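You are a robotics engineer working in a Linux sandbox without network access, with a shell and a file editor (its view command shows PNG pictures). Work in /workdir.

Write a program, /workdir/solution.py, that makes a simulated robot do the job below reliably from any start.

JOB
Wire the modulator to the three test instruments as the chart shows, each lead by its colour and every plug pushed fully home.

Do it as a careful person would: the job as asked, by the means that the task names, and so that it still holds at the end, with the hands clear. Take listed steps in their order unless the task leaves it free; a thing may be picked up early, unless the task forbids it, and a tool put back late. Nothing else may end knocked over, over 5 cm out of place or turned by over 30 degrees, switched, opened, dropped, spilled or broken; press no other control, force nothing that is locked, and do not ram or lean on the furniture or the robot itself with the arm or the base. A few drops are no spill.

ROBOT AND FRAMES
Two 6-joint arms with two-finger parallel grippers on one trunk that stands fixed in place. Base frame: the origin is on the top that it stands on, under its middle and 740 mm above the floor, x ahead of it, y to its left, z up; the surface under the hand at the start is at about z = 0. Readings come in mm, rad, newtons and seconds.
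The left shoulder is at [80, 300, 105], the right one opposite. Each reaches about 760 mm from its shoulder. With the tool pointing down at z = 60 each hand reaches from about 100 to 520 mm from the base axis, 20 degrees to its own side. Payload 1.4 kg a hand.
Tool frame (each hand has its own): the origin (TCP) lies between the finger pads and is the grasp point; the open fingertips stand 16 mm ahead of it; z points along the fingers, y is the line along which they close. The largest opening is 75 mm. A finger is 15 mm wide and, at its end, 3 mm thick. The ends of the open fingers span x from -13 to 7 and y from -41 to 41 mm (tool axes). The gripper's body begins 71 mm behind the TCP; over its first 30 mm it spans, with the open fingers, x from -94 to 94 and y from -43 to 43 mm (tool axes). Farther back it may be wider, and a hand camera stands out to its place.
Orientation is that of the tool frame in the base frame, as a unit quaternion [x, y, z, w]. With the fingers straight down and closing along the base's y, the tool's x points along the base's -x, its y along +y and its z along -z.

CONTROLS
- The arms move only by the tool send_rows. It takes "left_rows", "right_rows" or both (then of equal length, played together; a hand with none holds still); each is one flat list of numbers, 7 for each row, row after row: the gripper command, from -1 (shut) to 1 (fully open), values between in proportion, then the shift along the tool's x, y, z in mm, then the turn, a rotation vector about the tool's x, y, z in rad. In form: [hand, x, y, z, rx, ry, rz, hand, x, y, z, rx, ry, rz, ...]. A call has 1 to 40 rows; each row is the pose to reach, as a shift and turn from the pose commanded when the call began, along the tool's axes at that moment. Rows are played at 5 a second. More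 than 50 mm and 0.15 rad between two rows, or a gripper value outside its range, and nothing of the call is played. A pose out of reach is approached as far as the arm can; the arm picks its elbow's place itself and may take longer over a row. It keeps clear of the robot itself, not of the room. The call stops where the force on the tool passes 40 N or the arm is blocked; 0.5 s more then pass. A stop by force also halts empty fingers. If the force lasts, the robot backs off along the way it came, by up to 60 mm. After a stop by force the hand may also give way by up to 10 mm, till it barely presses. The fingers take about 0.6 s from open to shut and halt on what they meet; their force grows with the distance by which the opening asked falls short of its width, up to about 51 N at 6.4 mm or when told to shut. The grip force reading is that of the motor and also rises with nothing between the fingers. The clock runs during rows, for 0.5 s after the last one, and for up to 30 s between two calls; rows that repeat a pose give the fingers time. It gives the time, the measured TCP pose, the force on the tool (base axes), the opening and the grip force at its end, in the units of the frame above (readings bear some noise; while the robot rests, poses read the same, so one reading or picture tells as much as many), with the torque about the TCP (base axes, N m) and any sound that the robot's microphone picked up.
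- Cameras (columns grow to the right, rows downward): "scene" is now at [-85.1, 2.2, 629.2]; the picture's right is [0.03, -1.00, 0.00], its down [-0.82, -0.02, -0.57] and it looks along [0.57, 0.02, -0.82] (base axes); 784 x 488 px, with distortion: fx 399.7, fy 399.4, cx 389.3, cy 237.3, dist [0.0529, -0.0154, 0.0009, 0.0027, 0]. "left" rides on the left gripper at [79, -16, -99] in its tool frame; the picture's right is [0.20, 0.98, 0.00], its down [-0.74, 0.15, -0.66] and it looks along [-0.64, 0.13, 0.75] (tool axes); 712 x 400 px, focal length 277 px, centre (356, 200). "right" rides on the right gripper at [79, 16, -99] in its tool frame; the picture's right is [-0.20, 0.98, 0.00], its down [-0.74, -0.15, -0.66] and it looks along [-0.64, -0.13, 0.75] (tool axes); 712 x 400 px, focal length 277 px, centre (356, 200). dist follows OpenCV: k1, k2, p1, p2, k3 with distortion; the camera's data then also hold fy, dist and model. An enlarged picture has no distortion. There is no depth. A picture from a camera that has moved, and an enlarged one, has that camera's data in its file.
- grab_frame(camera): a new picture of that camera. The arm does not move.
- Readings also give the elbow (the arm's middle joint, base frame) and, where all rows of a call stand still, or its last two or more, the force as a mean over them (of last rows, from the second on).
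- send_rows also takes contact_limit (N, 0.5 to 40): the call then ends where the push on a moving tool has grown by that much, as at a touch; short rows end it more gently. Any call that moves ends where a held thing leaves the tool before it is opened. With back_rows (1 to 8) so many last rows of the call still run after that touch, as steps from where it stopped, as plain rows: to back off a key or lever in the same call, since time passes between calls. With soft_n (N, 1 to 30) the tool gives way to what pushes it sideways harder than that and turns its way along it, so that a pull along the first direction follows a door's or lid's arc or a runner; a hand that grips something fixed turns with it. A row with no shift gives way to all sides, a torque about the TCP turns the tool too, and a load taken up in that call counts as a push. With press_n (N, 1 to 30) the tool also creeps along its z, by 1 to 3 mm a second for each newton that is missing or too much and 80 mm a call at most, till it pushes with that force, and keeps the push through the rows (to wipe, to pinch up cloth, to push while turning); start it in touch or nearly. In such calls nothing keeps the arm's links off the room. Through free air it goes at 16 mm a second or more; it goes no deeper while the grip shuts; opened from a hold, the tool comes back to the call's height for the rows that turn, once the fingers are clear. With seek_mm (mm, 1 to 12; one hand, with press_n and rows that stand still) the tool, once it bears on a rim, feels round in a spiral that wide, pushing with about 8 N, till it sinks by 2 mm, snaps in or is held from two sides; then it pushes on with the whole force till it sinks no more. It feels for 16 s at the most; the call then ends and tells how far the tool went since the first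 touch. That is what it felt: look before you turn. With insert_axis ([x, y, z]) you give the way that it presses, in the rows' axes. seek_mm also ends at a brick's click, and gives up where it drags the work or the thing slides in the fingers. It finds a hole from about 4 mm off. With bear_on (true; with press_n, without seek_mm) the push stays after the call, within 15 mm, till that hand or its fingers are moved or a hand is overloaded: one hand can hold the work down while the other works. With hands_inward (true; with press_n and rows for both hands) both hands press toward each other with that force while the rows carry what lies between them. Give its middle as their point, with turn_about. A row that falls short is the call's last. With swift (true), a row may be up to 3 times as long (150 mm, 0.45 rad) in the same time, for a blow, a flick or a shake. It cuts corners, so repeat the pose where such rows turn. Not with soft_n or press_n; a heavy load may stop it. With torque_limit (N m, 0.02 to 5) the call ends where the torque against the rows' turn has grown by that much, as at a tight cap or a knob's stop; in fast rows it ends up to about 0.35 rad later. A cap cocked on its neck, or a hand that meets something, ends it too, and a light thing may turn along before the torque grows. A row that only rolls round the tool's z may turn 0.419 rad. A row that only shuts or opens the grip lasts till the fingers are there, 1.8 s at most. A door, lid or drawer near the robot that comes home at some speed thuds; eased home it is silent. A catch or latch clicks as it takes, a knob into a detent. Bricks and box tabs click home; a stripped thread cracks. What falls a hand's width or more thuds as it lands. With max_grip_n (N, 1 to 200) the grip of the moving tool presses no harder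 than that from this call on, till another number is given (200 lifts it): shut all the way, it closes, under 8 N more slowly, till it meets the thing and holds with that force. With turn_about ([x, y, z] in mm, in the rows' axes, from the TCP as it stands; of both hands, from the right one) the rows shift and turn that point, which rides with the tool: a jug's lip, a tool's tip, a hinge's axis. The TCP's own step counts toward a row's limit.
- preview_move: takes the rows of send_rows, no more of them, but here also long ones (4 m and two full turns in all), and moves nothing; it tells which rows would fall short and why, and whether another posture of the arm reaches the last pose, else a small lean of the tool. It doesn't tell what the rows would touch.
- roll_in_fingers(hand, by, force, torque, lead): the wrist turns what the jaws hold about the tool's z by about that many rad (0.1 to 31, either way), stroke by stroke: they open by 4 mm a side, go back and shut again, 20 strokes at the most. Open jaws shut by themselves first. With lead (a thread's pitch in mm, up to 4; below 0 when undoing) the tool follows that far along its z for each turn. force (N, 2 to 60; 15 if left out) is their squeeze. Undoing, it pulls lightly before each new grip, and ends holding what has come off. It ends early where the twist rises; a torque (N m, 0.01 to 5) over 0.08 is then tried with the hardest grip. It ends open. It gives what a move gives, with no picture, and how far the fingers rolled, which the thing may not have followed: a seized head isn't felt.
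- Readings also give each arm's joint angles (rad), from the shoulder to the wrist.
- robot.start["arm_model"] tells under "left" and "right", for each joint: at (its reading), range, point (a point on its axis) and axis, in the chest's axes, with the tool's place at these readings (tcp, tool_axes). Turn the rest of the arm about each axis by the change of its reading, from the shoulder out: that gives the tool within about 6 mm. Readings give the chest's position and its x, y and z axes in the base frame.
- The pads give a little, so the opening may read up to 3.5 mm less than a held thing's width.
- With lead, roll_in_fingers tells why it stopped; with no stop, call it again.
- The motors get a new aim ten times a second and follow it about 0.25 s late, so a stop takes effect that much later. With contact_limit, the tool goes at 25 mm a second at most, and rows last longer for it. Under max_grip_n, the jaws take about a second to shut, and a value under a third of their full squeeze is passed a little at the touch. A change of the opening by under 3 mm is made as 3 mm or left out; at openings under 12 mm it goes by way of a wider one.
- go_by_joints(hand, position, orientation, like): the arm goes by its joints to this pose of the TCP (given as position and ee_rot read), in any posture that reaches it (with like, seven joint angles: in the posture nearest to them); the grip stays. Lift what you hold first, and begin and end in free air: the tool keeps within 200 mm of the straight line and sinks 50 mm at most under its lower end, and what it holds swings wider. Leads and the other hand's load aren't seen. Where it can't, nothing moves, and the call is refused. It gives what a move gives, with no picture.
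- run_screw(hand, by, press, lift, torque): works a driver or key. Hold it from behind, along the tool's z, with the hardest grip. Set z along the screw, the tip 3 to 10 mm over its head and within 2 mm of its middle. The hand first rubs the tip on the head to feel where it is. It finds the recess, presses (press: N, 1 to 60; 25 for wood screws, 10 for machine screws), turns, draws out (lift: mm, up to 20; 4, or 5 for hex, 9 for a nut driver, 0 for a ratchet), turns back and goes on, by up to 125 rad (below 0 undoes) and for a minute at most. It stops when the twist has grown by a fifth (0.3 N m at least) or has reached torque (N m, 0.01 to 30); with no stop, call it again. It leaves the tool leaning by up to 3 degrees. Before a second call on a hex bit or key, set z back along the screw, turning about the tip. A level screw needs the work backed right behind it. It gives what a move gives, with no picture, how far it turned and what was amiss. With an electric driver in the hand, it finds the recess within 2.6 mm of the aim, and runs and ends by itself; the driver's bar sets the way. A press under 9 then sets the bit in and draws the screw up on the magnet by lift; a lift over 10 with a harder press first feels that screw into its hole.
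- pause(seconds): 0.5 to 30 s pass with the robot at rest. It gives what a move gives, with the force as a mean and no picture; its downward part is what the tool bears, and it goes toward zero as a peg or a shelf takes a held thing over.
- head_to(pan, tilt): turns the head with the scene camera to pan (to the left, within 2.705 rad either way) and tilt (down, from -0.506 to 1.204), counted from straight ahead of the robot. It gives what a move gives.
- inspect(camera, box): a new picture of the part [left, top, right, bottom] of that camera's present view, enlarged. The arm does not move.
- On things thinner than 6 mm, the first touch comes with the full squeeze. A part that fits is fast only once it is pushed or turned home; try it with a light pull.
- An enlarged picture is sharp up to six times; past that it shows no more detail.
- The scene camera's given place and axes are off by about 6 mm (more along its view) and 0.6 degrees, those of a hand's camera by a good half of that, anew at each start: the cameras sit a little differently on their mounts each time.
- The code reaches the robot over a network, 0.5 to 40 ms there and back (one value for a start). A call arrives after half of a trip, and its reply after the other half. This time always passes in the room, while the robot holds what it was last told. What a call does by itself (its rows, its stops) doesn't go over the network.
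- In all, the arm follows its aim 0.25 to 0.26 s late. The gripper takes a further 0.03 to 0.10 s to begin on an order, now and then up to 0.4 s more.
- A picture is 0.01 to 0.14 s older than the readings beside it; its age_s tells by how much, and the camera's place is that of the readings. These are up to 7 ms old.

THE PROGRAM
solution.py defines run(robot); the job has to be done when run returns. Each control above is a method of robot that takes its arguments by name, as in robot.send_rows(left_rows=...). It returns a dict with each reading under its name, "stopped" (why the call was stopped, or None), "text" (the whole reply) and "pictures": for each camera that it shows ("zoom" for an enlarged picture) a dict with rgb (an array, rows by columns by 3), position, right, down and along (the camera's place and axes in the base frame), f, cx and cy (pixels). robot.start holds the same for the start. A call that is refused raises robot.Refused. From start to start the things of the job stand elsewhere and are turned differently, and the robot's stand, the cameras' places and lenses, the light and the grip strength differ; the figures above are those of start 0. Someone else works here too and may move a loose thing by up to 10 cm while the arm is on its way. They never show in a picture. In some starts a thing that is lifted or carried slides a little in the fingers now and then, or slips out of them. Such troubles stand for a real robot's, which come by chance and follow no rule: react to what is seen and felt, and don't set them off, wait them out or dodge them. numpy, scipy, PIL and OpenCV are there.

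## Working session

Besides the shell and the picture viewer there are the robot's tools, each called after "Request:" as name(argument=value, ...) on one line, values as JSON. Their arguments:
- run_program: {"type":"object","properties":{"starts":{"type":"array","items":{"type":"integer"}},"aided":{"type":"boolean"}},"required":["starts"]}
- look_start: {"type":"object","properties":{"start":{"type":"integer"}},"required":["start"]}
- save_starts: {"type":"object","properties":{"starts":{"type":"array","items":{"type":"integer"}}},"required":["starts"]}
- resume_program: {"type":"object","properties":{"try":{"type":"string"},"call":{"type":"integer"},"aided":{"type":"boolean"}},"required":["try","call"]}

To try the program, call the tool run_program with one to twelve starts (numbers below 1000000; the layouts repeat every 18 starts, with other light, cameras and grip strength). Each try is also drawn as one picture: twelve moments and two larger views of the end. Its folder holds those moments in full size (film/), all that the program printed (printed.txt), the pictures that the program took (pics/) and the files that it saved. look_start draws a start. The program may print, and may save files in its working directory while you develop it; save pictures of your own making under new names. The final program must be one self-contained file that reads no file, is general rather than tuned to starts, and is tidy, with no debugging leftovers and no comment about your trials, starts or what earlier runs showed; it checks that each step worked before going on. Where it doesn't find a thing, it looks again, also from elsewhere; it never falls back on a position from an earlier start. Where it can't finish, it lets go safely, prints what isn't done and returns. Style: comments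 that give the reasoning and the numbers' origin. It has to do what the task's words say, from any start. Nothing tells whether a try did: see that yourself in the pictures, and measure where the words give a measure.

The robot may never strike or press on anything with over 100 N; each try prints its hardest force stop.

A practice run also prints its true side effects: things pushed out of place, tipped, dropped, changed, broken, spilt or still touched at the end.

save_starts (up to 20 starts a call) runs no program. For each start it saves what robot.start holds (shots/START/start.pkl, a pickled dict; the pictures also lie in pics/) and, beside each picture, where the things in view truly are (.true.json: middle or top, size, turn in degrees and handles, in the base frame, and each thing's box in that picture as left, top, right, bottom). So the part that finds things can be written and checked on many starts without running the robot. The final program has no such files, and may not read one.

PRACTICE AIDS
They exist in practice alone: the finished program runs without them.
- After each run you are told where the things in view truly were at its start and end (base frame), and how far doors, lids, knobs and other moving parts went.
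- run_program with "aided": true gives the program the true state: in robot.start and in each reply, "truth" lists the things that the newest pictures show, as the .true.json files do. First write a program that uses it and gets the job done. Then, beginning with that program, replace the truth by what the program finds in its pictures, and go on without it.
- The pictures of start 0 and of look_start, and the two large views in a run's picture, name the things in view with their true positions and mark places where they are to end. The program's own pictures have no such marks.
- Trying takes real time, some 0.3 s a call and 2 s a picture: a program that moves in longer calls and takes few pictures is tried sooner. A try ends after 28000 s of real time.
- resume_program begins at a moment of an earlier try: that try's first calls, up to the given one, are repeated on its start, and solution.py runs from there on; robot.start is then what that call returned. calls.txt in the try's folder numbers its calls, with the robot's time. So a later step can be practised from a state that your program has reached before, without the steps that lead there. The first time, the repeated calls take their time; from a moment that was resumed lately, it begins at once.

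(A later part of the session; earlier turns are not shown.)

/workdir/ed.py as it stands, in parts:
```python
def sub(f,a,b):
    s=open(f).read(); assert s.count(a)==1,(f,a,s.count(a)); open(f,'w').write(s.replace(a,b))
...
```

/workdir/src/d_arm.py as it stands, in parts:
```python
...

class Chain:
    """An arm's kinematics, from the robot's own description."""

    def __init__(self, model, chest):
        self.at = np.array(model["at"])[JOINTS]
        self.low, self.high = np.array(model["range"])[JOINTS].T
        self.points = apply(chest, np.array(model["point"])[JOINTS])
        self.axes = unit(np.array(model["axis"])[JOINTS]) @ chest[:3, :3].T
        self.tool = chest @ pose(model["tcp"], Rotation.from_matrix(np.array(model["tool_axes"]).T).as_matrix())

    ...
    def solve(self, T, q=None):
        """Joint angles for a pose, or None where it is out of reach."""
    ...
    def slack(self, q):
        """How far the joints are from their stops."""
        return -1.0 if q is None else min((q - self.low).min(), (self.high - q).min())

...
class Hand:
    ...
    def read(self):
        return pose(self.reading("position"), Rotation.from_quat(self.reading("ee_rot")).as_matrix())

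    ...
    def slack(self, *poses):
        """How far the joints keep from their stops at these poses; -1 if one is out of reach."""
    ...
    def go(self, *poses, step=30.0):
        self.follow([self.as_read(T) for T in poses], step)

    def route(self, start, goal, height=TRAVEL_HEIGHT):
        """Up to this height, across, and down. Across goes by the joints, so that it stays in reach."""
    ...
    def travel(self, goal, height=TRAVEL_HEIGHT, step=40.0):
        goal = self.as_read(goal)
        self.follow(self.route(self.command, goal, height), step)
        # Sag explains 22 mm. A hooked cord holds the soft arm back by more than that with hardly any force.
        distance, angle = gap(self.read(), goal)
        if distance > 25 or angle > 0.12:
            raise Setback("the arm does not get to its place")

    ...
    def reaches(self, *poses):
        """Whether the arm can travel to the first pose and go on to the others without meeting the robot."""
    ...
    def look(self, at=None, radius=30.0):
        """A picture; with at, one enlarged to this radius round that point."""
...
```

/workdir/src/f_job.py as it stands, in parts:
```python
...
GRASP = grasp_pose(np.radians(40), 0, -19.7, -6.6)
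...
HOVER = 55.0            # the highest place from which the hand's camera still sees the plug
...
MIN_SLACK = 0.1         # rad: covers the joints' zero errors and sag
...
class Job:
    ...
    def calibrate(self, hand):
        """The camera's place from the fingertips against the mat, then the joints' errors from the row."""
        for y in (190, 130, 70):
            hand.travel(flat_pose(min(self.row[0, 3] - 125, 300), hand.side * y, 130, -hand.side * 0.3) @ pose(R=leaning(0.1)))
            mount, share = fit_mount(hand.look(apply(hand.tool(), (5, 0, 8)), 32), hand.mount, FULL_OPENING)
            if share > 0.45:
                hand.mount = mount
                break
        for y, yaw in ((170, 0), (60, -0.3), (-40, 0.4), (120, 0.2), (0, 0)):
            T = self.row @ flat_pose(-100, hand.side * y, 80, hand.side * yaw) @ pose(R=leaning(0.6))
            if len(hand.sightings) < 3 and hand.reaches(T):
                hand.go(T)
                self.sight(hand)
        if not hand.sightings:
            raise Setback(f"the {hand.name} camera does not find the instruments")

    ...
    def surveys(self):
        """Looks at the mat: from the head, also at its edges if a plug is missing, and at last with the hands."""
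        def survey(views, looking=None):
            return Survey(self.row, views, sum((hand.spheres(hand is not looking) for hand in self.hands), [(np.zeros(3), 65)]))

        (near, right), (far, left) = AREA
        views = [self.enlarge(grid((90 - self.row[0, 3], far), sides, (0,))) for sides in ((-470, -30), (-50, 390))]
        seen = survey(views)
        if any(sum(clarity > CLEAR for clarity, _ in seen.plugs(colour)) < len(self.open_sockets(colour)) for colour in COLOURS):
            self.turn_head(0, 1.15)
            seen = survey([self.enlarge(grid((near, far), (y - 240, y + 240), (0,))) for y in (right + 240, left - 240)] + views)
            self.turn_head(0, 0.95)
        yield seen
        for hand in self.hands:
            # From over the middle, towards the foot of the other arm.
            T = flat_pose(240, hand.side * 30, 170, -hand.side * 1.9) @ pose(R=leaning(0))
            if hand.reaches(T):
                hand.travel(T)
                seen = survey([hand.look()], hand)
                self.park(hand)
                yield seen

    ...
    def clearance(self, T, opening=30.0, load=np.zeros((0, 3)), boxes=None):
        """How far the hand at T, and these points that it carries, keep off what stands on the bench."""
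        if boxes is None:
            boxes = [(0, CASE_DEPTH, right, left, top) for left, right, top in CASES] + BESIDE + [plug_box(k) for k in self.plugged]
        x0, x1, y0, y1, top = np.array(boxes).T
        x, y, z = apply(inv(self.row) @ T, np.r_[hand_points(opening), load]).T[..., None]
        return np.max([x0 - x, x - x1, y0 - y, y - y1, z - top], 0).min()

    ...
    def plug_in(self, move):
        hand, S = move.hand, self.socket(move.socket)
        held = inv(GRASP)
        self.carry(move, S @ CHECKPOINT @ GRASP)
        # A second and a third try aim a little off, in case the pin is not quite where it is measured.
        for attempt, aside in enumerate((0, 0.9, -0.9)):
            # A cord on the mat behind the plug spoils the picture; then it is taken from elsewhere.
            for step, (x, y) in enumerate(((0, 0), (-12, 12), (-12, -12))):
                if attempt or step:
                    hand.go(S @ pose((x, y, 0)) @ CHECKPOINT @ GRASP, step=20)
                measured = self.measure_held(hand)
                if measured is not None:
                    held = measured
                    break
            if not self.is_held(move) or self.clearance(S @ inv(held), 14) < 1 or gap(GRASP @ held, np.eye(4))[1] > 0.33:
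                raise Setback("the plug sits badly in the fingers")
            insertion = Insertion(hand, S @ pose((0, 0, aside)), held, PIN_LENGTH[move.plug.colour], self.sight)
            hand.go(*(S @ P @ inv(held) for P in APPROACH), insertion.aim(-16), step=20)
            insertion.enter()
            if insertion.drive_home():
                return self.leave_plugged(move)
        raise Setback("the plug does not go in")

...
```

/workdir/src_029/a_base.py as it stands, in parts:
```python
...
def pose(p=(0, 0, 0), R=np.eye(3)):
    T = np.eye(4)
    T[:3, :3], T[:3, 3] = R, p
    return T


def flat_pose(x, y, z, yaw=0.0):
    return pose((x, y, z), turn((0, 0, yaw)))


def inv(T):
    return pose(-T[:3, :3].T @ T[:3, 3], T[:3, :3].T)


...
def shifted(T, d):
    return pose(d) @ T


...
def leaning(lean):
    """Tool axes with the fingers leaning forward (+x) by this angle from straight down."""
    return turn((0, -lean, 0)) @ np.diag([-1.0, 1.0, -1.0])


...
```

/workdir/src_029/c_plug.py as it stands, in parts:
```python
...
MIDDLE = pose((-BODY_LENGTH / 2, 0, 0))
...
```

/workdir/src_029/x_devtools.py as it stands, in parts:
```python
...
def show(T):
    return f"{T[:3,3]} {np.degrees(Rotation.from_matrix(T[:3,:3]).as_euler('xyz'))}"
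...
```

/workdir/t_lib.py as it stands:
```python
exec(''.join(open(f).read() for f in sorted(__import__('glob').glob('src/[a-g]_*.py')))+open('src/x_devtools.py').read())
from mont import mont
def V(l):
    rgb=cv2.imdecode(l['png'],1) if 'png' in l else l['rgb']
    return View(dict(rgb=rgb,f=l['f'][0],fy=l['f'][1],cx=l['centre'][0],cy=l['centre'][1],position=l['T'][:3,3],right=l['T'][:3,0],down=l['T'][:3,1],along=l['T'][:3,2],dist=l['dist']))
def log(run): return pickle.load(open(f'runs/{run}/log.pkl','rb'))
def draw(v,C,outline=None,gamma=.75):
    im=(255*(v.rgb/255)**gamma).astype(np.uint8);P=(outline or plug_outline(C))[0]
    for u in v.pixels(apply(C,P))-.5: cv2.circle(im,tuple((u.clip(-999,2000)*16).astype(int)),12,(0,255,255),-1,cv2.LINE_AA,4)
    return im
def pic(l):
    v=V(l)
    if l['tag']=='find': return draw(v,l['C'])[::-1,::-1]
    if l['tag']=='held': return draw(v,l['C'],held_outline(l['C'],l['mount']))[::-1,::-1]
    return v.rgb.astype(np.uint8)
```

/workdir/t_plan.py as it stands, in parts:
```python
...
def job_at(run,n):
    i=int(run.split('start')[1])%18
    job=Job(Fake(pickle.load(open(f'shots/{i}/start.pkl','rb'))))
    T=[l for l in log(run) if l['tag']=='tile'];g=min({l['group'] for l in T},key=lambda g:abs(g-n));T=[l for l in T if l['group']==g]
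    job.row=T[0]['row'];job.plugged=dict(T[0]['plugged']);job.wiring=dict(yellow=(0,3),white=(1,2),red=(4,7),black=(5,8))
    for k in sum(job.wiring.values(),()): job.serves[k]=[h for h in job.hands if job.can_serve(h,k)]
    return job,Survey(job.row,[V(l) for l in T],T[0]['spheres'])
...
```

```bash
cd /workdir; cat src/a_base.py src/b_row.py src/c_plug.py
```

```text
from collections import namedtuple
from itertools import islice, product

import cv2
import numpy as np
from scipy.ndimage import gaussian_filter1d, map_coordinates, median_filter
from scipy.spatial.transform import Rotation

# ---------------------------------------------------------------- poses (4 x 4, mm)

def turn(rotvec):
    return cv2.Rodrigues(np.asarray(rotvec, float))[0]


def rotvec(R):
    return Rotation.from_matrix(R).as_rotvec()


def pose(p=(0, 0, 0), R=np.eye(3)):
    T = np.eye(4)
    T[:3, :3], T[:3, 3] = R, p
    return T


def flat_pose(x, y, z, yaw=0.0):
    return pose((x, y, z), turn((0, 0, yaw)))


def inv(T):
    return pose(-T[:3, :3].T @ T[:3, 3], T[:3, :3].T)


def apply(T, P):
    return np.asarray(P, float) @ T[:3, :3].T + T[:3, 3]


def shifted(T, d):
    return pose(d) @ T


def heading(T):
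    return np.arctan2(T[1, 0], T[0, 0])


def gap(A, B):
    """Distance and angle between two poses."""
    return np.linalg.norm(A[:3, 3] - B[:3, 3]), np.linalg.norm(rotvec(A[:3, :3].T @ B[:3, :3]))


def between(A, B, s):
    w = rotvec(A[:3, :3].T @ B[:3, :3])
    return pose(A[:3, 3] + s * (B[:3, 3] - A[:3, 3]), A[:3, :3] @ turn(s * w))


def unit(v):
    return v / (np.linalg.norm(v, axis=-1, keepdims=True) + 1e-12)


def grid(*ranges):
    return np.array(list(product(*ranges)), float)


def leaning(lean):
    """Tool axes with the fingers leaning forward (+x) by this angle from straight down."""
    return turn((0, -lean, 0)) @ np.diag([-1.0, 1.0, -1.0])


# ---------------------------------------------------------------- pictures

class View:
    """A picture with its lens. T is the camera's pose in the base frame, as far as it is known."""

    def __init__(self, picture):
        self.rgb = np.asarray(picture["rgb"], np.float32)
        self.size = np.array(self.rgb.shape[1::-1])
        self.f = np.array([picture["f"], picture.get("fy", picture["f"])], float)
        self.centre = np.array([picture["cx"], picture["cy"]], float)
        self.dist = picture.get("dist")
        axes = np.stack([picture["right"], picture["down"], picture["along"]], 1)
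        self.T = pose(picture["position"], Rotation.from_matrix(axes).as_matrix())

    def pixels(self, Q):
        """Pixels of points in the camera's frame; those behind the camera land far outside."""
        xy = np.clip(Q[..., :2] / np.maximum(Q[..., 2:], 1e-3), -3, 3)
        if self.dist is not None:
            k1, k2, p1, p2, k3 = self.dist
            x, y = xy[..., 0], xy[..., 1]
            r = np.minimum(x * x + y * y, 3.0)
            s = 1 + r * (k1 + r * (k2 + r * k3))
            xy = np.stack([x * s + 2 * p1 * x * y + p2 * (r + 2 * x * x),
                           y * s + p1 * (r + 2 * y * y) + 2 * p2 * x * y], -1)
        return xy * self.f + self.centre

    def project(self, P):
        return self.pixels(apply(inv(self.T), P))

    def inside(self, uv, margin=0):
        return ((uv > margin) & (uv < self.size - margin)).all(-1)

    def box_round(self, uv):
        """The smallest part of the picture, of its own shape, that holds these pixels; sharp to six times."""
        low, high = np.clip(uv.min(0), 0, self.size), np.clip(uv.max(0), 0, self.size)
        half = max(((high - low) / self.size).max(), 1 / 6) * self.size / 2
        middle = np.clip((low + high) / 2, half, self.size - half)
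        return [int(round(v)) for v in (*(middle - half), *(middle + half))]

    def sample(self, image, P):
        """The image at a grid of points in the base frame."""
        uv = (self.project(P) - 0.5).astype(np.float32)
        return cv2.remap(image, uv[..., 0], uv[..., 1], cv2.INTER_LINEAR)


def blur(image, sigma):
    return cv2.GaussianBlur(np.asarray(image, np.float32), (0, 0), sigma)


def edge_frame(view, C, outline):
    """Pixels and picture normals of an outline (points, tangents, bright sides) at pose C in the camera."""
    P, tangent, bright = outline
    uv = view.pixels(apply(C, P))
    d = view.pixels(apply(C, P + 0.1 * tangent)) - uv
    n = unit(np.stack([-d[:, 1], d[:, 0]], 1))
    return uv, n * np.sign(((view.pixels(apply(C, P + 0.1 * bright)) - uv) * n).sum(1))[:, None]


def edge_strength(image, uv, n, s):
    """How steeply the image changes at distances s along each normal.

    In an image of one channel only a rise counts. In a colour image any change does, and neighbouring
    profiles are averaged against the grain.
    """
    along = np.arange(-3, 4, 1.5) if image.ndim == 3 else np.zeros(1)
    at = uv[:, None, None] + s[:, None, None] * n[:, None, None] + along[:, None] * n[:, None, None, ::-1] * (-1, 1) - 0.5
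    profiles = [map_coordinates(channel, [at[..., 1], at[..., 0]], order=1, cval=np.nan).mean(2)
                for channel in np.atleast_3d(image).transpose(2, 0, 1)]
    slopes = gaussian_filter1d(profiles, 1.5, axis=2, order=1) / (s[1] - s[0])
    return np.sqrt((slopes ** 2).mean(0)) if image.ndim == 3 else slopes[0]


def find_edges(image, uv, n, reach, floor):
    """Along each normal, the clearest edge within reach, to a fraction of a pixel."""
    s = np.arange(-reach - 1, reach + 1.01, 0.25)
    slope = edge_strength(image, uv, n, s)
    seen = np.isfinite(slope).all(1)
    slope = np.nan_to_num(slope)
    k = np.argmax(slope[:, 4:-4], 1) + 4
    a, b, c = (slope[np.arange(len(k)), k + i] for i in (-1, 0, 1))
    offset = s[k] + 0.125 * (a - c) / np.minimum(a - 2 * b + c, -1e-9)
    return seen & (b > floor) & (b >= a) & (b >= c), uv + n * offset[:, None], seen


def fit_outline(view, image, outline_at, C, prior, sigma, reaches, floor, pivot=(0, 0, 0)):
    """Move a thing's pose in the camera, C, until its outline lies on the picture's edges.

    prior is the pose expected and sigma its spread (three turns about pivot, three shifts, in the
    thing's axes). Returns the pose, and for each outline point whether it lies on an edge and
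    whether it is in the picture.
    """
    base = prior @ pose(pivot)
    D = inv(base) @ C @ pose(pivot)
    x = np.r_[rotvec(D[:3, :3]), D[:3, 3]]
    weight = 1 / np.asarray(sigma, float)

    def at(x):
        return base @ pose(x[3:], turn(x[:3])) @ inv(pose(pivot))

    for reach in reaches:
        outline = outline_at(at(x))
        uv, n = edge_frame(view, at(x), outline)
        found, edge, seen = find_edges(image, uv, n, reach, floor)

        def misfit(x):
            return ((view.pixels(apply(at(x), outline[0])) - edge) * n).sum(1)

        for _ in range(4):
            r = misfit(x)
            J = np.stack([(misfit(x + d) - r) / 1e-4 for d in 1e-4 * np.eye(6)], 1)
            # Cauchy weights; neighbouring points err together, so each counts as good to half the reach.
            w = found / (1 + (4 * r / reach) ** 2) / (reach / 2) ** 2
            x = x - np.linalg.solve(J.T @ (J * w[:, None]) + np.diag(weight ** 2),
                                    J.T @ (w * r) + weight ** 2 * x)
    return at(x), found & (np.abs(misfit(x)) < 0.4 * reaches[-1]), seen


def best_shifts(view, image, outline_at, guesses, reach):
    """For each guessed pose in the camera, the shift across the view that best lays the outline on edges."""
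    soft = blur(image, 1.3)
    g = (cv2.Sobel(soft, cv2.CV_32F, 1, 0) + 1j * cv2.Sobel(soft, cv2.CV_32F, 0, 1)) / 8
    # Squaring a direction as a complex number makes a rise and a fall count alike.
    power = 2 if image.ndim == 3 else 1
    g = (g ** 2).mean(2) / ((np.abs(g) ** 2).mean(2) + 0.012 ** 2) if power == 2 else g / (np.abs(g) + 0.02)
    g = np.pad([g.real, g.imag], ((0, 0), (2 * reach, 2 * reach), (2 * reach, 2 * reach))).astype(np.float32)
    results = []
    for C in guesses:
        outline = outline_at(C)
        uv, n = edge_frame(view, C, outline)
        keep = view.inside(uv, 1 - reach)
        votes = np.zeros((2 * reach + 1,) * 2, np.float32)
        for (u, v), d in zip(uv[keep].astype(int) + reach, (n[keep] @ (1, 1j)) ** power):
            window = g[:, v:v + 2 * reach + 1, u:u + 2 * reach + 1]
            votes += float(d.real) * window[0] + float(d.imag) * window[1]
        v, u = np.array(np.unravel_index(votes.argmax(), votes.shape)) - reach
        depth = apply(C, outline[0][keep])[:, 2].sum() / max(keep.sum(), 1)
        results.append((votes.max(), shifted(C, (*(depth * np.array([u, v]) / view.f), 0))))
    return [C for _, C in sorted(results, key=lambda r: -r[0])]


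def brightness(view):
    """Logarithmic, so that an edge is as steep in shade as in light."""
    return np.log(blur(view.rgb[..., 1], 0.6) + 10)


# ---------------------------------------------------------------- the instruments

# The four fronts lie in one plane. Row frame: origin on the mat under the middle of that plane,
# x into the instruments, y to the left. The sizes were measured from pictures of the fronts.
SOCKET_Y = np.array([261, 205, 124, 82, 40, -2, -74, -124, -205, -261], float)
SOCKET_Z = 40.0
RING_RADIUS = 9.17
# Light front plates (1) and the receiver's dark display (-1): left, right, bottom, top.
PLATES = [(291, 171, 21, 77, 1), (-48, -150, 21, 77, 1), (-174, -292, 21, 93, 1), (-188, -278, 70, 88, -1)]
MODULATOR_BAND = (141, -19, 21)
# Each case: left, right, height (the modulator's with the part on its top).
CASES = [(294, 168, 82), (150, -28, 68), (-44, -154, 82), (-170, -296, 98)]
CASE_DEPTH = 110
# What else the hands keep out of: near, far, right, left, height. Another job's tray, part holder and
# charger stand to the left of the instruments, and a wall ends the bench on the right.
BESIDE = [(-108, 0, 384, 505, 30), (-215, -125, 435, 525, 55), (-300, 300, 550, 900, 300), (-600, 600, -900, -540, 900)]


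def row_outline():
    points = []
    for y in SOCKET_Y:
        for a in np.linspace(0, 2 * np.pi, 24, endpoint=False):
            points.append((y + RING_RADIUS * np.cos(a), SOCKET_Z + RING_RADIUS * np.sin(a), np.cos(a), np.sin(a)))
    for left, right, bottom, top, light in PLATES:
        for y in np.linspace(left - 5, right + 5, 24):
            points += [(y, bottom, 0, light), (y, top, 0, -light)]
        for z in np.arange(bottom + 4, top - 3, 4.5):
            points += [(left, z, -light, 0), (right, z, light, 0)]
    points += [(y, MODULATOR_BAND[2], 0, 1) for y in np.linspace(*MODULATOR_BAND[:2], 24)]
    points = np.array(points)
    P, bright = np.insert(points[:, :2], 0, 0, 1), np.insert(points[:, 2:], 0, 0, 1)
    return P, np.cross(bright, (1, 0, 0)), bright


ROW_OUTLINE = row_outline()


def fit_row(view, guesses, prior, sigma, pivot, reach):
    """The row's pose in the camera, how many of its outline points bear that out, and how many are in view."""
    image = brightness(view)
    fits = [fit_outline(view, image, lambda _: ROW_OUTLINE, C, C if prior is None else prior, sigma,
                        (9, 6, 4, 3, 2, 1.5, 1.5), 0.03, pivot)
            for C in best_shifts(view, image, lambda _: ROW_OUTLINE, guesses, reach)[:4]]
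    return max(((C, good.sum(), seen.sum()) for C, good, seen in fits), key=lambda fit: fit[1])


def track_row(view, C, pivot):
    """The row's pose in a hand's camera, looked for ever more widely round C, or None.

    A fit that has caught on the wrong edges has up to 0.66 of its points borne out, mostly under 0.4;
    the true one has 0.53 to 0.96. The widest search allows for the 6 degrees by which an arm may be off.
    """
    fits = []
    for roll, yaws, depths, reach, enough in ((0, (0,), (0,), 16, 0.7), (0.05, (-0.025, 0, 0.025), (-5, 0, 5), 24, 0.5),
                                              (0.11, np.arange(-0.09, 0.1, 0.03), (-12, 0, 12), 50, 0.42)):
        guesses = [C @ pose(pivot + (x, 0, 0), turn((a, 0, b))) @ pose(-pivot)
                   for x, a, b in grid(depths, np.arange(-roll, roll + 0.01, 0.0167), yaws)]
        fits.append(fit_row(view, guesses, C, (0.05,) * 3 + (10,) * 3, pivot, reach))
        found, good, seen = max(fits, key=lambda fit: fit[1])
        if good > max(enough * seen, 90):
            return found
    return None


def locate_row(view):
    """The row's pose in the base frame from a whole scene picture, or None."""
    guesses = [inv(view.T) @ flat_pose(x, y, 0, yaw) for x in range(250, 560, 60)
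               for y in range(-240, 241, 80) for yaw in np.radians(np.arange(-10, 11, 2.5))]
    C, good, _ = fit_row(view, guesses, None, (0.015, 0.015, 0.05, 10, 10, 10), (0, 0, SOCKET_Z), 20)
    if good < 0.55 * len(ROW_OUTLINE[0]):
        return None
    # One picture tells distance poorly, so the row is slid along the line of sight until it stands on the mat.
    T = view.T @ C
    eye, middle = view.T[:3, 3], apply(T, (0, 0, SOCKET_Z))
    middle = eye + (middle - eye) * (SOCKET_Z - eye[2]) / (middle[2] - eye[2])
    along = T[:3, 1] - (middle - eye) * T[2, 1] / (middle[2] - eye[2])
    return flat_pose(middle[0], middle[1], 0, np.arctan2(-along[0], along[1]))


# ---------------------------------------------------------------- the fingers

FINGER_REAR, FINGER_END = 6.85, 16.0      # tool x of the edge that faces the camera, tool z of the tips


def finger_thickness(z):
    return 2.36 + 0.18 * (FINGER_END - z)


def finger_outline(width):
    """Outline of both fingertips as the hand's camera sees it (tool frame; measured from pictures)."""
    rows = []
    for side in (1, -1):
        for d in np.linspace(2, 18, 12):
            rows.append([(FINGER_REAR, side * (width / 2 + finger_thickness(FINGER_END - d)), FINGER_END - d), (0, side * 0.18, -1), (0, side, 0)])
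        for d in np.linspace(3, 24, 12):
            rows.append([(-6.6 - 0.77 * d, side * width / 2, FINGER_END - d), (-0.77, 0, -1), (0, -side, 0)])
        for y in (0.8, 1.2, 1.6, 2.0):
            rows.append([(FINGER_REAR, side * (width / 2 + y), FINGER_END), (0, 1, 0), (0, 0, 1)])
    return tuple(np.array(rows, float).transpose(1, 0, 2))


def fit_mount(view, mount, width):
    """The camera's pose in the tool frame from the open fingertips, whose distance gives the depth."""
    image = np.log(blur(view.rgb.max(2), 0.7) + 10)
    outline = finger_outline(width)
    guesses = [pose((0, 0, dz)) @ inv(mount) for dz in range(-16, 17, 2)]
    fits = [fit_outline(view, image, lambda _: outline, C, inv(mount), (1e-4,) * 3 + (8,) * 3, (5, 3, 2, 1.5), 0.02)
            for C in best_shifts(view, image, lambda _: outline, guesses, 50)[:3]]
    C, good, _ = max(fits, key=lambda fit: fit[1].sum())
    return inv(C), good.mean()


# ---------------------------------------------------------------- the plugs

# Plug frame: origin in the middle of the body's front face, x along the pin, z up. All four kinds have
# the same body, a box with faceted round edges, and differ in the pin (sizes measured from pictures).
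BODY_LENGTH, BODY_HALF, BODY_ROUNDING = 28.0, 7.0, 3.0
PIN_LENGTH = {"yellow": 14.0, "white": 14.0, "red": 9.0, "black": 9.0}
MIDDLE = pose((-BODY_LENGTH / 2, 0, 0))


def body_vertices():
    facets = unit(np.array(list(product((0, 1), repeat=3))[1:], float))
    corner = np.array([BODY_LENGTH / 2, BODY_HALF, BODY_HALF]) + BODY_ROUNDING * (facets - 1)
    return apply(MIDDLE, np.concatenate([corner * signs for signs in product((1, -1), repeat=3)]))


BODY = body_vertices()


def plug_outline(C, count=120):
    """Evenly spread points on the body's silhouette at pose C in the camera."""
    Q = apply(C, BODY)
    xy = (1000 * Q[:, :2] / Q[:, 2:]).astype(np.float32)
    hull = cv2.convexHull(xy, returnPoints=False)[:, 0]
    hull = np.r_[hull, hull[0]]
    marks = np.r_[0, np.cumsum(np.linalg.norm(np.diff(xy[hull], axis=0), axis=1))]
    s = (np.arange(count) + 0.5) / count * marks[-1]
    k = np.searchsorted(marks, s) - 1
    a, b = BODY[hull[k]], BODY[hull[k + 1]]
    P = a + (b - a) * ((s - marks[k]) / (marks[k + 1] - marks[k]))[:, None]
    return P, unit(b - a), unit(MIDDLE[:3, 3] - P)


def held_outline(C, mount):
    """The part of a held plug's silhouette that the finger on the camera's side does not hide."""
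    outline = plug_outline(C)
    P = apply(mount @ C, outline[0])
    x, y, z = (P + np.arange(2.0, 50)[:, None, None] * unit(mount[:3, 3] - P)).transpose(2, 0, 1)
    into_finger = y * np.sign(mount[1, 3]) - BODY_HALF + 0.5
    hidden = (into_finger > 0) & (into_finger < finger_thickness(z)) & (x < FINGER_REAR + 1) & (z < FINGER_END + 1)
    return tuple(part[~hidden.any(0)] for part in outline)


def about_middle(P, shift=(0, 0, 0), angles=(0, 0, 0)):
    return P @ MIDDLE @ pose(shift, Rotation.from_euler("xyz", angles).as_matrix()) @ inv(MIDDLE)


def laid_flat(P):
    return flat_pose(*(P @ MIDDLE)[:3, 3], heading(P)) @ inv(MIDDLE)


def fit_plug(view, guesses, prior, sigma, reach, outline_at=plug_outline):
    """Possible poses of the plug in the camera, best first, each with the share of its outline that lies on edges.

    The glossy sides mirror the mat, so the silhouette is told by its sharpness and not by its colour.
    """
    image = np.log(blur(view.rgb, 0.7) + 10)
    fits = [fit_outline(view, image, outline_at, C, prior, sigma, (7, 5, 3, 2, 2), 0.012, MIDDLE[:3, 3])
            for C in best_shifts(view, image, outline_at, guesses, reach)[:8]]
    return sorted(((C, good.mean()) for C, good, _ in fits), key=lambda fit: -fit[1])


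def pixels_at(image, uv):
    return np.stack([map_coordinates(channel, uv.T[::-1] - 0.5, order=1, mode="nearest") for channel in image.transpose(2, 0, 1)], -1)


def standing_out(view, row, k):
    """How far the plug in socket k stands out, from an enlarged scene picture; None if there is no plug."""
    C, S = inv(view.T) @ row, pose((0, SOCKET_Y[k], SOCKET_Z))
    C = fit_row(view, [C], C, (0.005,) * 3 + (3,) * 3, S[:3, 3], 12)[0] @ S
    image = np.log(blur(view.rgb, 0.7) + 10)
    # The pin is round, so the body may be rolled.
    fits = [fit_outline(view, image, plug_outline, C @ pose((x, 0, 0), turn((roll, 0, 0))), C, (0.5, 0.02, 0.02, 5, 0.3, 0.2), (5, 3, 2, 2), 0.012)
            for x, roll in grid((0, -3, -6), (-0.4, 0, 0.4, 0.8))]
    found, good, _ = max(fits, key=lambda fit: fit[1].sum())
    # From above, this part of the body hides some of the even grey plate below the socket.
    body, *beside = (np.median(pixels_at(image, view.pixels(apply(C, grid(range(-12, -8), y + np.arange(-4, 5), (0,))))), 0)
                     for y in (0, -17, 17))
    # A third of the outline finds edges even at an empty socket, and over 0.6 of it on a plug.
    there = good.mean() > 0.55 or all(np.abs(body - plate).max() > 0.2 for plate in beside)
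    return -(inv(C) @ found)[0, 3] if there else None
```

```bash
cd /workdir; cp -r src src_033; python - <<'E'
exec(open('ed.py').read())
sub('src/d_arm.py','''class Chain:
    """An arm's''','''def attempt(move, goal):
    """A move to a place to look from. There are other such places, so a setback is only told."""
    try:
        move(goal)
    except Setback as setback:
        print(f"On the way to a look: {setback}")


class Chain:
    """An arm's''')
sub(J,'''            hand.travel(flat_pose(min(self.row[0, 3] - 125, 300), hand.side * y, 130, -hand.side * 0.3) @ pose(R=leaning(0.1)))
''','''            attempt(hand.travel, flat_pose(min(self.row[0, 3] - 125, 300), hand.side * y, 130, -hand.side * 0.3) @ pose(R=leaning(0.1)))
''')
sub(J,'''            if len(hand.sightings) < 3 and hand.reaches(T):
                hand.go(T)
''','''            if len(hand.sightings) < 3 and hand.slack(T) > MIN_SLACK and hand.reaches(T):
                attempt(hand.go, T)
''')
sub(J,'''                hand.travel(T)
                seen = survey([hand.look()], hand)''','''                attempt(hand.travel, T)
                seen = survey([hand.look()], hand)''')
sub(J,'for attempt, aside in enumerate((0, 0.9, -0.9)):','for retry, aside in enumerate((0, 0.9, -0.9)):')
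sub(J,'if attempt or step:','if retry or step:')
E
cat src/e_survey.py; grep -c . runs/033_start135/out.txt; grep -n -B3 -A3 "does not get" runs/033_start135/out.txt | cut -c1-260
```

```text
# ---------------------------------------------------------------- colours and the chart

COLOURS = tuple(PIN_LENGTH)


def ramp(value, low, high):
    return np.clip((value - low) / (high - low), 0, 1)


def colour_shares(difference):
    """How much each pixel is of each lead's colour, from its log RGB less that of the green mat.

    Against the mat, (green, red less green, blue less green) measures about (0.5, 0.35, -1) on yellow,
    (0.55, 0.2, 0.1) on white, (-0.6, 1.1, 0) on red and (-0.6, 0.2, 0.1) on black. Shade changes the first alone,
    and glare takes up to half off the others. Overexposed, yellow fades to (0.15, 0.2, -0.05) and white to (0.1, 0.2, 0.1).
    """
    red, green, blue = np.moveaxis(difference, -1, 0)
    reddish = ramp(red - green, 0.42, 0.62)
    faded = ramp(green - blue, -0.03, 0.05) * ramp(red - green, 0.04, 0.1) * ramp(red, 0.1, 0.2)
    yellow = np.maximum(ramp(green - blue, 0.17, 0.4), faded) * (1 - reddish)
    neutral = ramp(red + blue - 2 * green, 0.05, 0.15) * (1 - yellow - reddish)
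    # A black plug's flanks mirror the mat, but are darker than any shadow on it.
    black = np.maximum(neutral * ramp(-green, 0.03, 0.25), ramp(-difference.max(-1), 0.5, 0.8))
    return {"yellow": yellow, "white": neutral * ramp(red + blue, 0.16, 0.44), "red": reddish, "black": black}


def against_mat(view):
    """A close picture's log RGB less the mat's, which makes up the greenest third of it."""
    image = np.log(blur(view.rgb, 1.5) + 10)
    pixels = image[::6, ::6].reshape(-1, 3)
    greenness = pixels[:, 1] - pixels[:, [0, 2]].max(1)
    return image - np.median(pixels[greenness >= np.quantile(greenness, 0.67)], 0)


def has_colour(view, C, colour):
    """Whether a plug at pose C in a hand's camera is of this colour; it may lie in the hand's shadow."""
    inside = pixels_at(against_mat(view), view.pixels(apply(C, grid(range(-26, -1, 4), (-4, 0, 4), (-4, 0, 4)))))
    return max(colour_shares(inside + shade)[colour].mean() for shade in (0, 0.28)) > 0.35


def chart_plane(y, z):
    """Points of the row frame on the card that leans behind the instruments; a rough plane will do."""
    return np.stack([200 + 0.4 * (z - 133), y, z], -1)


def read_chart(view, row):
    """Each colour's two sockets, or None. The chart draws the ten sockets as grey discs, in their true order."""
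    y, z = np.meshgrid(np.arange(300, -300, -0.5), np.arange(260, 60, -0.5))
    image = np.log(blur(view.sample(view.rgb, apply(row, chart_plane(y, z))), 1.0) + 10)
    grey = image.mean(2)
    # A disc is 13 mm wide and evenly grey, with lighter paper all round but for a line below it.
    core = cv2.getStructuringElement(cv2.MORPH_ELLIPSE, (15, 15))
    lightest, darkest = cv2.dilate(grey, core), cv2.erode(grey, core)
    around = np.min([np.roll(grey, (round(19 * np.sin(a)), round(19 * np.cos(a))), (0, 1))
                     for a in np.radians(range(-30, 211, 20))], 0)
    score = blur(around - 2 * lightest + darkest, 1.5)
    v, u = np.nonzero((score == cv2.dilate(score, np.ones((21, 21)))) & (score > 0.04))
    lines = [np.abs(v - v0 - slope * (u - u0)) < 6 for u0, v0 in zip(u, v) for slope in np.arange(-0.1, 0.1, 0.005)]
    on_line = max(lines, key=np.sum, default=[])
    if np.sum(on_line) != len(SOCKET_Y):
        return None
    wiring = {colour: () for colour in COLOURS}
    for k, (u0, v0) in enumerate(sorted(zip(u[on_line], v[on_line]))):
        across = image[v0 + 18:v0 + 26, u0 - 18:u0 + 19].mean(0)
        across = across - (across[0] + across[-1]) / 2
        red, green, blue = across[16:21].mean(0)
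        # The white line is hardly lighter than the paper, but it has a dark border as all lines do.
        if np.ptp(across[:, 1]) > 0.15:
            wiring["yellow" if green - blue > 0.4 else "red" if red - green > 0.4 else "black" if green < -0.6 else "white"] += (k,)
    return wiring if all(len(sockets) == 2 for sockets in wiring.values()) else None


# ---------------------------------------------------------------- the mat from above

AREA = np.array([(-420, -515), (-8, 430)])    # row frame: from the arms' bases to the fronts, and past both ends
# Places in a plug's frame by which it is known.
IN_BODY = grid(np.arange(-25, -2, 4.4), (0,), (-3, 3))
ON_RELIEF = grid((-32, -35, -38), (0,), (0,))
ON_CORD = grid((-42, -46, -50), (0,), (-2,))
ON_PIN = grid((5, 7, 9), (0,), (0,))
AHEAD = np.r_[grid((16, 20, 24), (-3, 3), (0,)), grid((3, 6), (-7, 7), (0,))]
FLANK = np.r_[grid(np.arange(-26, 0, 5), (10,), (0,)), grid((-38, -42), (8,), (0,))]
CORD_LENGTH = 400.0     # between the plugs' sleeves
STEP = 5.0


def on_mat(places, z):
    """Points from places written as x + iy."""
    return np.stack([places.real, places.imag, np.full(places.shape, z)], -1)


def towed(chain, goals):
    """Where the joints of a chain on the mat end up when its first one is drawn straight to each of the goals."""
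    chains = np.tile(chain, (len(goals), 1))
    for head in np.linspace(chain[0], goals, 16)[1:]:
        chains[:, 0] = head
        for k, length in enumerate(np.abs(np.diff(chain))):
            link = chains[:, k + 1] - chains[:, k]
            chains[:, k + 1] = chains[:, k] + link * np.minimum(1, length / (np.abs(link) + 1e-9))
    return chains


class Survey:
    """The mat at the plugs' height, 1 mm to a pixel, from pictures that were all taken from one place."""

    def __init__(self, row, views, spheres):
        """spheres: middles and radii that cover the robot, which hides what lies behind it."""
        self.row, self.eye = row, apply(inv(row), views[0].T[:3, 3])
        x, y = np.meshgrid(*map(np.arange, *AREA), indexing="ij")
        P = apply(row, np.stack([x, y, np.full(x.shape, BODY_HALF)], -1))
        rgb, self.seen = np.zeros(P.shape, np.float32), np.zeros(x.shape, bool)
        for view in views:
            inside = view.inside(view.project(P), 2)
            rgb[inside] = view.sample(view.rgb, P)[inside]
            self.seen |= inside
        for x0, x1, y0, y1, _ in BESIDE:
            self.seen &= ~((x > x0) & (x < x1) & (y > y0) & (y < y1))
        rays = unit(P - views[0].T[:3, 3])
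        for middle, radius in spheres:
            towards = middle - views[0].T[:3, 3]
            self.seen &= rays @ towards < np.sqrt(max(towards @ towards - radius ** 2, 0))
        image = np.log(blur(rgb, 0.8) + 10)
        image[~self.seen] = np.median(image[self.seen], 0) if self.seen.any() else 0
        # Light and shade vary over the mat, so each place is compared with the green round it.
        rough = image - cv2.resize(median_filter(image[8::16, 8::16], (11, 11, 1)), image.shape[1::-1])
        green = self.seen & (np.ptp(rough, axis=2) < 0.09)
        weight = cv2.erode(green.astype(np.float32), np.ones((7, 7))) * np.exp(3 * np.minimum(rough[..., 1], 0))
        mat = (blur(image * weight[..., None], 14) + 1e-3 * (image - rough)) / (blur(weight, 14)[..., None] + 1e-3)
        self.shares = {colour: share * self.seen for colour, share in colour_shares(image - mat).items()}
        # Glare may bleach the top of a yellow plug (under 400 square mm) to white, but leaves it a yellow rim.
        _, labels, stats, _ = cv2.connectedComponentsWithStats((self.shares["yellow"] < 0.25).astype(np.uint8), connectivity=4)
        bleached = self.shares["white"] * ((labels == 0) | (stats[labels, cv2.CC_STAT_AREA] < 400))
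        self.shares["yellow"] += bleached
        self.shares["white"] -= bleached
        # The rim of red on green looks black, and so do the steel plates under the arms.
        plates = (np.abs(P[..., 0] - 60) < 50) & (np.abs(np.abs(P[..., 1]) - 300) < 115)
        self.shares["black"] *= ~plates * (1 - ramp(cv2.dilate(self.shares["red"], np.ones((5, 5))), 0, 0.5))
        self.grey = cv2.dilate(self.shares["white"] + self.shares["black"], np.ones((3, 3)))
        # How far each place is from what is hidden, and from that or any lead.
        self.open, self.room = (cv2.distanceTransform(free.astype(np.uint8), cv2.DIST_L2, 3)
                                for free in (self.seen, self.seen & (sum(self.shares.values()) < 0.5)))

    def apparent(self, Q):
        """Where points of the row frame appear from the camera."""
        return self.eye[:2] + (Q[..., :2] - self.eye[:2]) * (self.eye[2] - BODY_HALF) / (self.eye[2] - Q[..., 2:])

    def at(self, image, Q):
        return map_coordinates(image, np.moveaxis(self.apparent(Q) - AREA[0], -1, 0), order=1, output=float)

    def under(self, image, P, points):
        return self.at(image, apply(inv(self.row) @ P, points))

    def likeness(self, share, middles, yaw):
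        """How well a plug with this heading fits at each of these middles: about 1 for a clear one."""
        def mean(points, image=share):
            return self.at(image, middles[:, None] + apply(flat_pose(0, 0, 0, yaw) @ inv(MIDDLE), points)).mean(1)

        # Seen aslant, the body also covers some mat on either side of it.
        slant = (middles[0] - self.eye)[:2] @ (-np.sin(yaw), np.cos(yaw)) / self.eye[2]
        flank = FLANK + (0, 5 * abs(slant), 0)
        body = np.min([mean(IN_BODY + (0, y, 0)) for y in (-4.5, 0, 4.5)], 0)
        cord = np.max([mean(ON_CORD + (0, y, 0)) for y in (-4, -2, 0, 2, 4)], 0)
        return (body - 0.7 * np.maximum(mean(flank), mean(flank * (1, -1, 1))) - 0.4 * mean(AHEAD)
                + 0.3 * (mean(ON_RELIEF) - 1) + 0.2 * (cord - 1) + 0.2 * (mean(ON_PIN, self.grey) - 1))

    def plugs(self, colour):
        """How clear each of this colour's plugs is and its pose, the clearest first."""
        share = self.shares[colour]
        thick = blur(share, 4)      # a cord reaches 0.5 in this, a body over 0.8; larger things stay full in a wider blur
        peaks = np.argwhere((thick == cv2.dilate(thick, np.ones((11, 11)))) & (thick > 0.55) & (blur(share, 9) < 0.95))
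        found = []
        if colour == "black":       # a part of an arm may stand out of its cover
            share = np.maximum(share, ~self.seen)
        for peak in peaks:
            middles = grid(*(v + np.arange(-6, 7, 2) for v in peak + AREA[0]), (BODY_HALF,))
            yaws = np.radians(np.arange(0, 360, 7.5))
            scores = np.array([self.likeness(share, middles, yaw) for yaw in yaws])
            # Poses that fit nearly as well as the best are averaged.
            weights = np.maximum(scores - scores.max() + 0.1, 0)
            middle = np.average(middles, 0, weights.sum(0))
            yaw = np.angle(weights.sum(1) @ np.exp(1j * yaws))
            found.append((scores.max(), self.row @ flat_pose(*middle, yaw) @ inv(MIDDLE)))
        plugs = []
        for score, P in sorted(found, key=lambda f: -f[0]):
            if score > 0.2 and all(gap(P @ MIDDLE, Q @ MIDDLE)[0] > 14 for _, Q in plugs):
                plugs.append((score, P))
        return plugs

    def others(self, colour):
        return sum(share for other, share in self.shares.items() if other != colour)

    def crowding(self, colour, P, x):
        """The share that other leads take up of the place for fingers at x along this plug."""
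        return self.under(self.others(colour), P, grid(x + np.arange(-12, 13, 2), range(-16, 17, 2), (0,))).mean()

    def trace(self, colour, P):
        """Follow the cord from a plug at P, under other cords too: places (row frame, x + iy) STEP apart."""
        own = blur(self.shares[colour], 1.2)
        either = np.maximum(own, 0.4 * blur(sum(self.shares.values()), 1.2))
        start, behind = self.apparent(apply(inv(self.row) @ P, [(-40, 0, 0), (-41, 0, 0)])) @ (1, 1j)
        places, way, blind = [start], behind - start, 0
        bends = np.radians(np.arange(-40, 41, 4))
        while len(places) < CORD_LENGTH / STEP and blind < 14:
            ways = way / abs(way) * np.exp(1j * bends)
            ahead = self.at(either, on_mat(places[-1] + ways[:, None] * np.arange(3, 16, 1.5), BODY_HALF))
            way = ways[np.argmax(ahead.mean(1) - 0.15 * bends ** 2)]
            places.append(places[-1] + STEP * way)
            blind = blind + 1 if self.at(own, on_mat(np.array(places[-1:]), BODY_HALF)) < 0.3 else 0
        return np.array(places[:len(places) - blind])

    def lying_over(self, colour, cord):
        """Where other leads lie over a traced cord or its plug: for each, the distances from the plug's sleeve."""
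        if len(cord) < 5:
            return {}
        along = STEP * np.arange(-6, len(cord))
        cord = np.r_[cord[0] + (cord[0] - cord[1]) * np.arange(6, 0, -1), cord]
        offsets = np.arange(-2, 3)[:, None] + (-1.5j, 0, 1.5j)
        points = on_mat(cord[:, None, None] + np.gradient(cord)[:, None, None] / STEP * offsets, BODY_HALF)
        hidden = self.at(self.shares[colour], points).max(2) < 0.4
        over = {other: along[(hidden & (self.at(share, points[:, :, 1]) > 0.6)).any(1)] for other, share in self.shares.items()}
        return {other: at for other, at in over.items() if len(at)}
310
136-loose y[ 288. -305.]/-65/0.96 r[ 212. -445.]/-83/0.94 r[262.  20.]/89/0.32 b[ 190. -444.]/-70/0.97 b[78. 14.]/107/0.61 # 414
137-  cpu 2.1 # 415
138-== move yellow 0.96 left [ 288.4 -304.6    7. ] [  0.    0.  -64.6] -> 0 # 415 t 364.4
139:The yellow plug: the arm does not get to its place
140-seats 3:-0.2 1:0.4 2:-0.2
141-loose y[ 288. -305.]/-65/0.97 r[ 212. -445.]/-84/0.91 r[262.  20.]/87/0.29 b[ 190. -445.]/-71/0.94 b[78. 15.]/105/0.60 # 428
142-  cpu 2.2 # 429
143-== move yellow 0.97 left [ 288.4 -304.7    7. ] [  0.    0.  -65.3] -> 0 # 429 t 384.5
144:The yellow plug: the arm does not get to its place
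145-seats 3:-0.2 1:0.4 2:-0.2
146-loose y[ 288. -305.]/-65/0.97 r[ 213. -445.]/-84/0.93 r[262.  20.]/88/0.31 b[ 190. -445.]/-70/0.96 b[78. 14.]/107/0.59 # 442
147-  cpu 3.2 # 459
```

```bash
cd /workdir; grep -E "^#(415|416|417|418|430|431) " runs/033_start135/replies.txt | cut -c1-700; sed -n 1,12p runs/033_start135/out.txt | cut -c1-300
```

```text
#415 preview_move {'left_rows': (18, [-0.31, 393.1, -616.94, 11.85, 1.12, 0.35, 0.86])} :: every row is in reach
#416 send_rows {'left_rows': (25, [-0.2, 340.79, -623.64, -11.03, 1.12, 0.35, 0.86])} :: t: 372.2 | left_position: [332.6, -255.8, 105.4] | left_ee_rot: [0.488, 0.788, -0.093, 0.362] | left_contact_force: [0.3, 14.2, 25.3] | left_moment: [0.43, -0.41, 0.33] | left_grip_width: 31.2 | left_grasp_force: 6.9 | left_joint angles: [1.185, 1.121, 0.0, 0.328, 0.962, 1.829, -0.023] | stops so far: 1
#417 send_rows {'left_rows': (22, [-0.2, 252.77, 258.67, -611.86, -1.12, -0.35, -0.86])} :: t: 377.2 | left_position: [281.5, 362.8, 378.0] | left_ee_rot: [-0.115, 0.834, 0.066, 0.535] | left_contact_force: [-0.7, -0.1, 1.0] | left_moment: [0.01, -0.08, 0.03] | left_grip_width: 29.6 | left_grasp_force: 0.0 | left_joint angles: [-0.302, -0.599, 0.0, 1.522, 1.08, 1.532, -0.003] | stops so far: 1
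#418 inspect {'camera': 'scene', 'box': [281, 193, 411, 274]} :: 6.03 times; it has an f, cx and cy of its own
#430 send_rows {'left_rows': (25, [-0.2, 340.72, -623.69, -10.83, 1.13, 0.35, 0.87])} :: t: 392.4 | left_position: [332.5, -255.8, 106.9] | left_ee_rot: [0.494, 0.786, -0.099, 0.358] | left_contact_force: [0.5, 14.3, 25.7] | left_moment: [0.41, -0.34, 0.3] | left_grip_width: 31.2 | left_grasp_force: 7.4 | left_joint angles: [1.18, 1.147, 0.0, 0.267, 0.997, 1.808, -0.033] | stops so far: 1
#431 send_rows {'left_rows': (22, [-0.2, 255.11, 251.87, -613.73, -1.13, -0.35, -0.87])} :: t: 397.4 | left_position: [278.8, 362.9, 377.0] | left_ee_rot: [-0.115, 0.833, 0.065, 0.537] | left_contact_force: [0.0, -0.1, 2.0] | left_moment: [0.02, -0.05, 0.0] | left_grip_width: 29.6 | left_grasp_force: 0.0 | left_joint angles: [-0.319, -0.613, 0.0, 1.536, 1.075, 1.515, -0.009] | stops so far: 1
chart {'yellow': (0, 3), 'white': (1, 2), 'red': (4, 7), 'black': (5, 8)} [358.3  14.7   0. ] [ 0.  0. -0.]
mount [ 77.1 -16.4 -96.4] 0.61
     sight [265.2 182.9  77.8] [178.2  34.5 178.9] F [ 1.8 -0.9  0.9] # 10
     sight [257.7  78.4  77.7] [178.9  34.  163.1] F [-0.8  3.4 -0.8] # 13
     sight [259.1 -27.2  81. ] [-179.7   35.6 -157. ] F [-0.7  3.4  0.2] # 16
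mount [ 81.7  14.  -98.2] 0.68
     sight [ 257.4 -154.6   83.7] [ 178.8   36.3 -178.3] F [0.1 1.1 1.2] # 22
     sight [260.2 -49.6  76.9] [-179.7   33.9 -163.1] F [-1.5 -2.7 -1.3] # 25
     sight [258.   56.5  74.8] [-179.9   34.   156.7] F [-1.1 -5.  -2.2] # 28
serves {0: 'l', 3: 'lr', 1: 'l', 2: 'l', 4: 'lr', 7: 'lr', 5: 'lr', 8: 'r'} [array([-0.1,  0.2,  0.2, -0. ,  1.9,  0. ,  6.4, -6. , -1.3]), array([ 0.3, -0.2, -0.7, -1.5, -0. , -1.4, -4. , -6.9, -3.7])] t 37.9
seats
loose y[313. 160.]/58/1.00 y[ 288. -301.]/-72/0.98 w[ 103. -150.]/-70/0.95 w[162. 300.]/60/0.67 r[304. 287.]/67/0.98 r[ 250. -168.]/-69/0.91 b[ 181. -232.]/-71/0.97 b[-10. 132.]/-173/0.92 # 49
```

```bash
cd /workdir; cat t_o.py; cat t_plan.py | head -60; ls runs/033_start135 runs/033_start135/film | head -40
```

```text
import sys
args=sys.argv[1:];sys.argv=sys.argv[:1]
exec(open('t_plan.py').read())
for a in args:
    run,ns=a.split(':')
    for n in ns.split(','):
        job,sv=job_at(run,int(n));print(run,n,job.plugged)
        for m,o in sorted(job.options(sv),key=lambda o:-o[0])[:9]:
            p=o.end.plug
            print(f'  {m:.2f}',o.end.colour,p and ((p.pose@MIDDLE)[:2,3].round(),round(np.degrees(heading(p.pose))),[float(round(job.ease(h,p.pose@GRASP),2)) for h in job.hands]),o.move and (o.move.hand.name,o.move.socket),'draws'*o.draws)
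# offline planning test on a logged survey
import sys,time
exec(open('t_lib.py').read())
class Fake:
    class Refused(Exception): pass
    def __init__(s,start): s.start=start
    def preview_move(s,**k): return {'text':'ok'}
def job_at(run,n):
    i=int(run.split('start')[1])%18
    job=Job(Fake(pickle.load(open(f'shots/{i}/start.pkl','rb'))))
    T=[l for l in log(run) if l['tag']=='tile'];g=min({l['group'] for l in T},key=lambda g:abs(g-n));T=[l for l in T if l['group']==g]
    job.row=T[0]['row'];job.plugged=dict(T[0]['plugged']);job.wiring=dict(yellow=(0,3),white=(1,2),red=(4,7),black=(5,8))
    for k in sum(job.wiring.values(),()): job.serves[k]=[h for h in job.hands if job.can_serve(h,k)]
    return job,Survey(job.row,[V(l) for l in T],T[0]['spheres'])
if __name__=='__main__':
  for a in sys.argv[1:]:
    run,ns=a.split(':')
    for n in ns.split(','):
        job,sv=job_at(run,int(n));t=time.time();m=job.best_move(sv)
        print(run,n,round(time.time()-t,1),m and (m.plug.colour,show(m.plug.pose@MIDDLE),m.hand.name,m.socket,m.spot is not None and (show(m.spot@MIDDLE),show(m.grasp))))
runs/033_start135:
calls.txt
film
film.png
log.pkl
out.txt
pics
printed.txt
replies.txt
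solution.py

runs/033_start135/film:
00_0s.png
01_41s.png
02_89s.png
03_142s.png
04_208s.png
05_274s.png
06_382s.png
07_430s.png
08_536s.png
09_616s.png
10_710s.png
11_835s.png
```

```bash
cd /workdir; cat t_lib.py; cat > t_r.py <<'E'
import sys
sys.argv=sys.argv[:1]
exec(open('t_plan.py').read())
job,sv=job_at('033_start135',414)
h=job.hands[0]
h.offsets=np.r_[np.radians([-0.1,0.2,0.2,0,1.9,0]),6.4,-6,-1.3]
P=flat_pose(288.4,-304.6,7,np.radians(-64.6))@inv(MIDDLE)
G=shifted(P@GRASP,(0,0,HOVER))
park=flat_pose(290,360,370,.28)@pose(R=leaning(1.1))
for T in h.route(park,G): print(show(T),round(job.clearance(T),1),h.chain.solve(T))
E
python t_r.py
```

```text
exec(''.join(open(f).read() for f in sorted(__import__('glob').glob('src/[a-g]_*.py')))+open('src/x_devtools.py').read())
from mont import mont
def V(l):
    rgb=cv2.imdecode(l['png'],1) if 'png' in l else l['rgb']
    return View(dict(rgb=rgb,f=l['f'][0],fy=l['f'][1],cx=l['centre'][0],cy=l['centre'][1],position=l['T'][:3,3],right=l['T'][:3,0],down=l['T'][:3,1],along=l['T'][:3,2],dist=l['dist']))
def log(run): return pickle.load(open(f'runs/{run}/log.pkl','rb'))
def draw(v,C,outline=None,gamma=.75):
    im=(255*(v.rgb/255)**gamma).astype(np.uint8);P=(outline or plug_outline(C))[0]
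    for u in v.pixels(apply(C,P))-.5: cv2.circle(im,tuple((u.clip(-999,2000)*16).astype(int)),12,(0,255,255),-1,cv2.LINE_AA,4)
    return im
def pic(l):
    v=V(l)
    if l['tag']=='find': return draw(v,l['C'])[::-1,::-1]
    if l['tag']=='held': return draw(v,l['C'],held_outline(l['C'],l['mount']))[::-1,::-1]
    return v.rgb.astype(np.uint8)
[290. 360. 370.] [-180.   63. -164.] 172.1 [-0.2 -0.6  1.5  1.1  1.6  0. ]
[307.5 358.3 353. ] [ 179.6   57.8 -165.7] 170.5 [-0.2 -0.5  1.5  1.1  1.6  0. ]
[323.6 355.8 335. ] [ 179.4   52.6 -167.2] 167.7 [-0.2 -0.4  1.5  1.1  1.6  0. ]
[338.3 352.4 316.1] [ 179.3   47.3 -168.6] 168.9 [-0.2 -0.3  1.5  1.2  1.6  0. ]
[351.5 348.2 296.5] [ 179.2   42.1 -169.9] 171.3 [-0.1 -0.2  1.4  1.2  1.6  0. ]
[363.2 343.4 276.3] [ 179.3   36.9 -171.2] 174.8 [-0.1 -0.2  1.4  1.2  1.6  0. ]
[373.3 338.  255.5] [ 179.3   31.6 -172.5] 156.1 [-0.1 -0.1  1.4  1.2  1.6  0. ]
[381.7 332.  234.3] [ 179.4   26.4 -173.7] 134.8 [-0.1  0.   1.4  1.3  1.6  0. ]
[388.5 325.7 212.9] [ 179.6   21.2 -174.9] 113.4 [-0.1  0.1  1.4  1.3  1.6  0. ]
[393.6 319.  191.3] [ 179.7   15.9 -176.1] 91.9 [-0.1  0.2  1.3  1.3  1.6  0. ]
[397.1 312.1 169.6] [ 179.9   10.7 -177.3] 70.5 [-0.   0.3  1.3  1.4  1.6  0. ]
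[398.9 305.  147.9] [-179.9    5.5 -178.5] 49.3 [-0.   0.3  1.3  1.4  1.6  0. ]
[399.1 297.9 126.4] [-179.7    0.3 -179.7] 28.3 [0.  0.4 1.3 1.4 1.6 0. ]
[ 281.5 -290.2   72.1] [-180.    40.   115.4] 43.7 None
```

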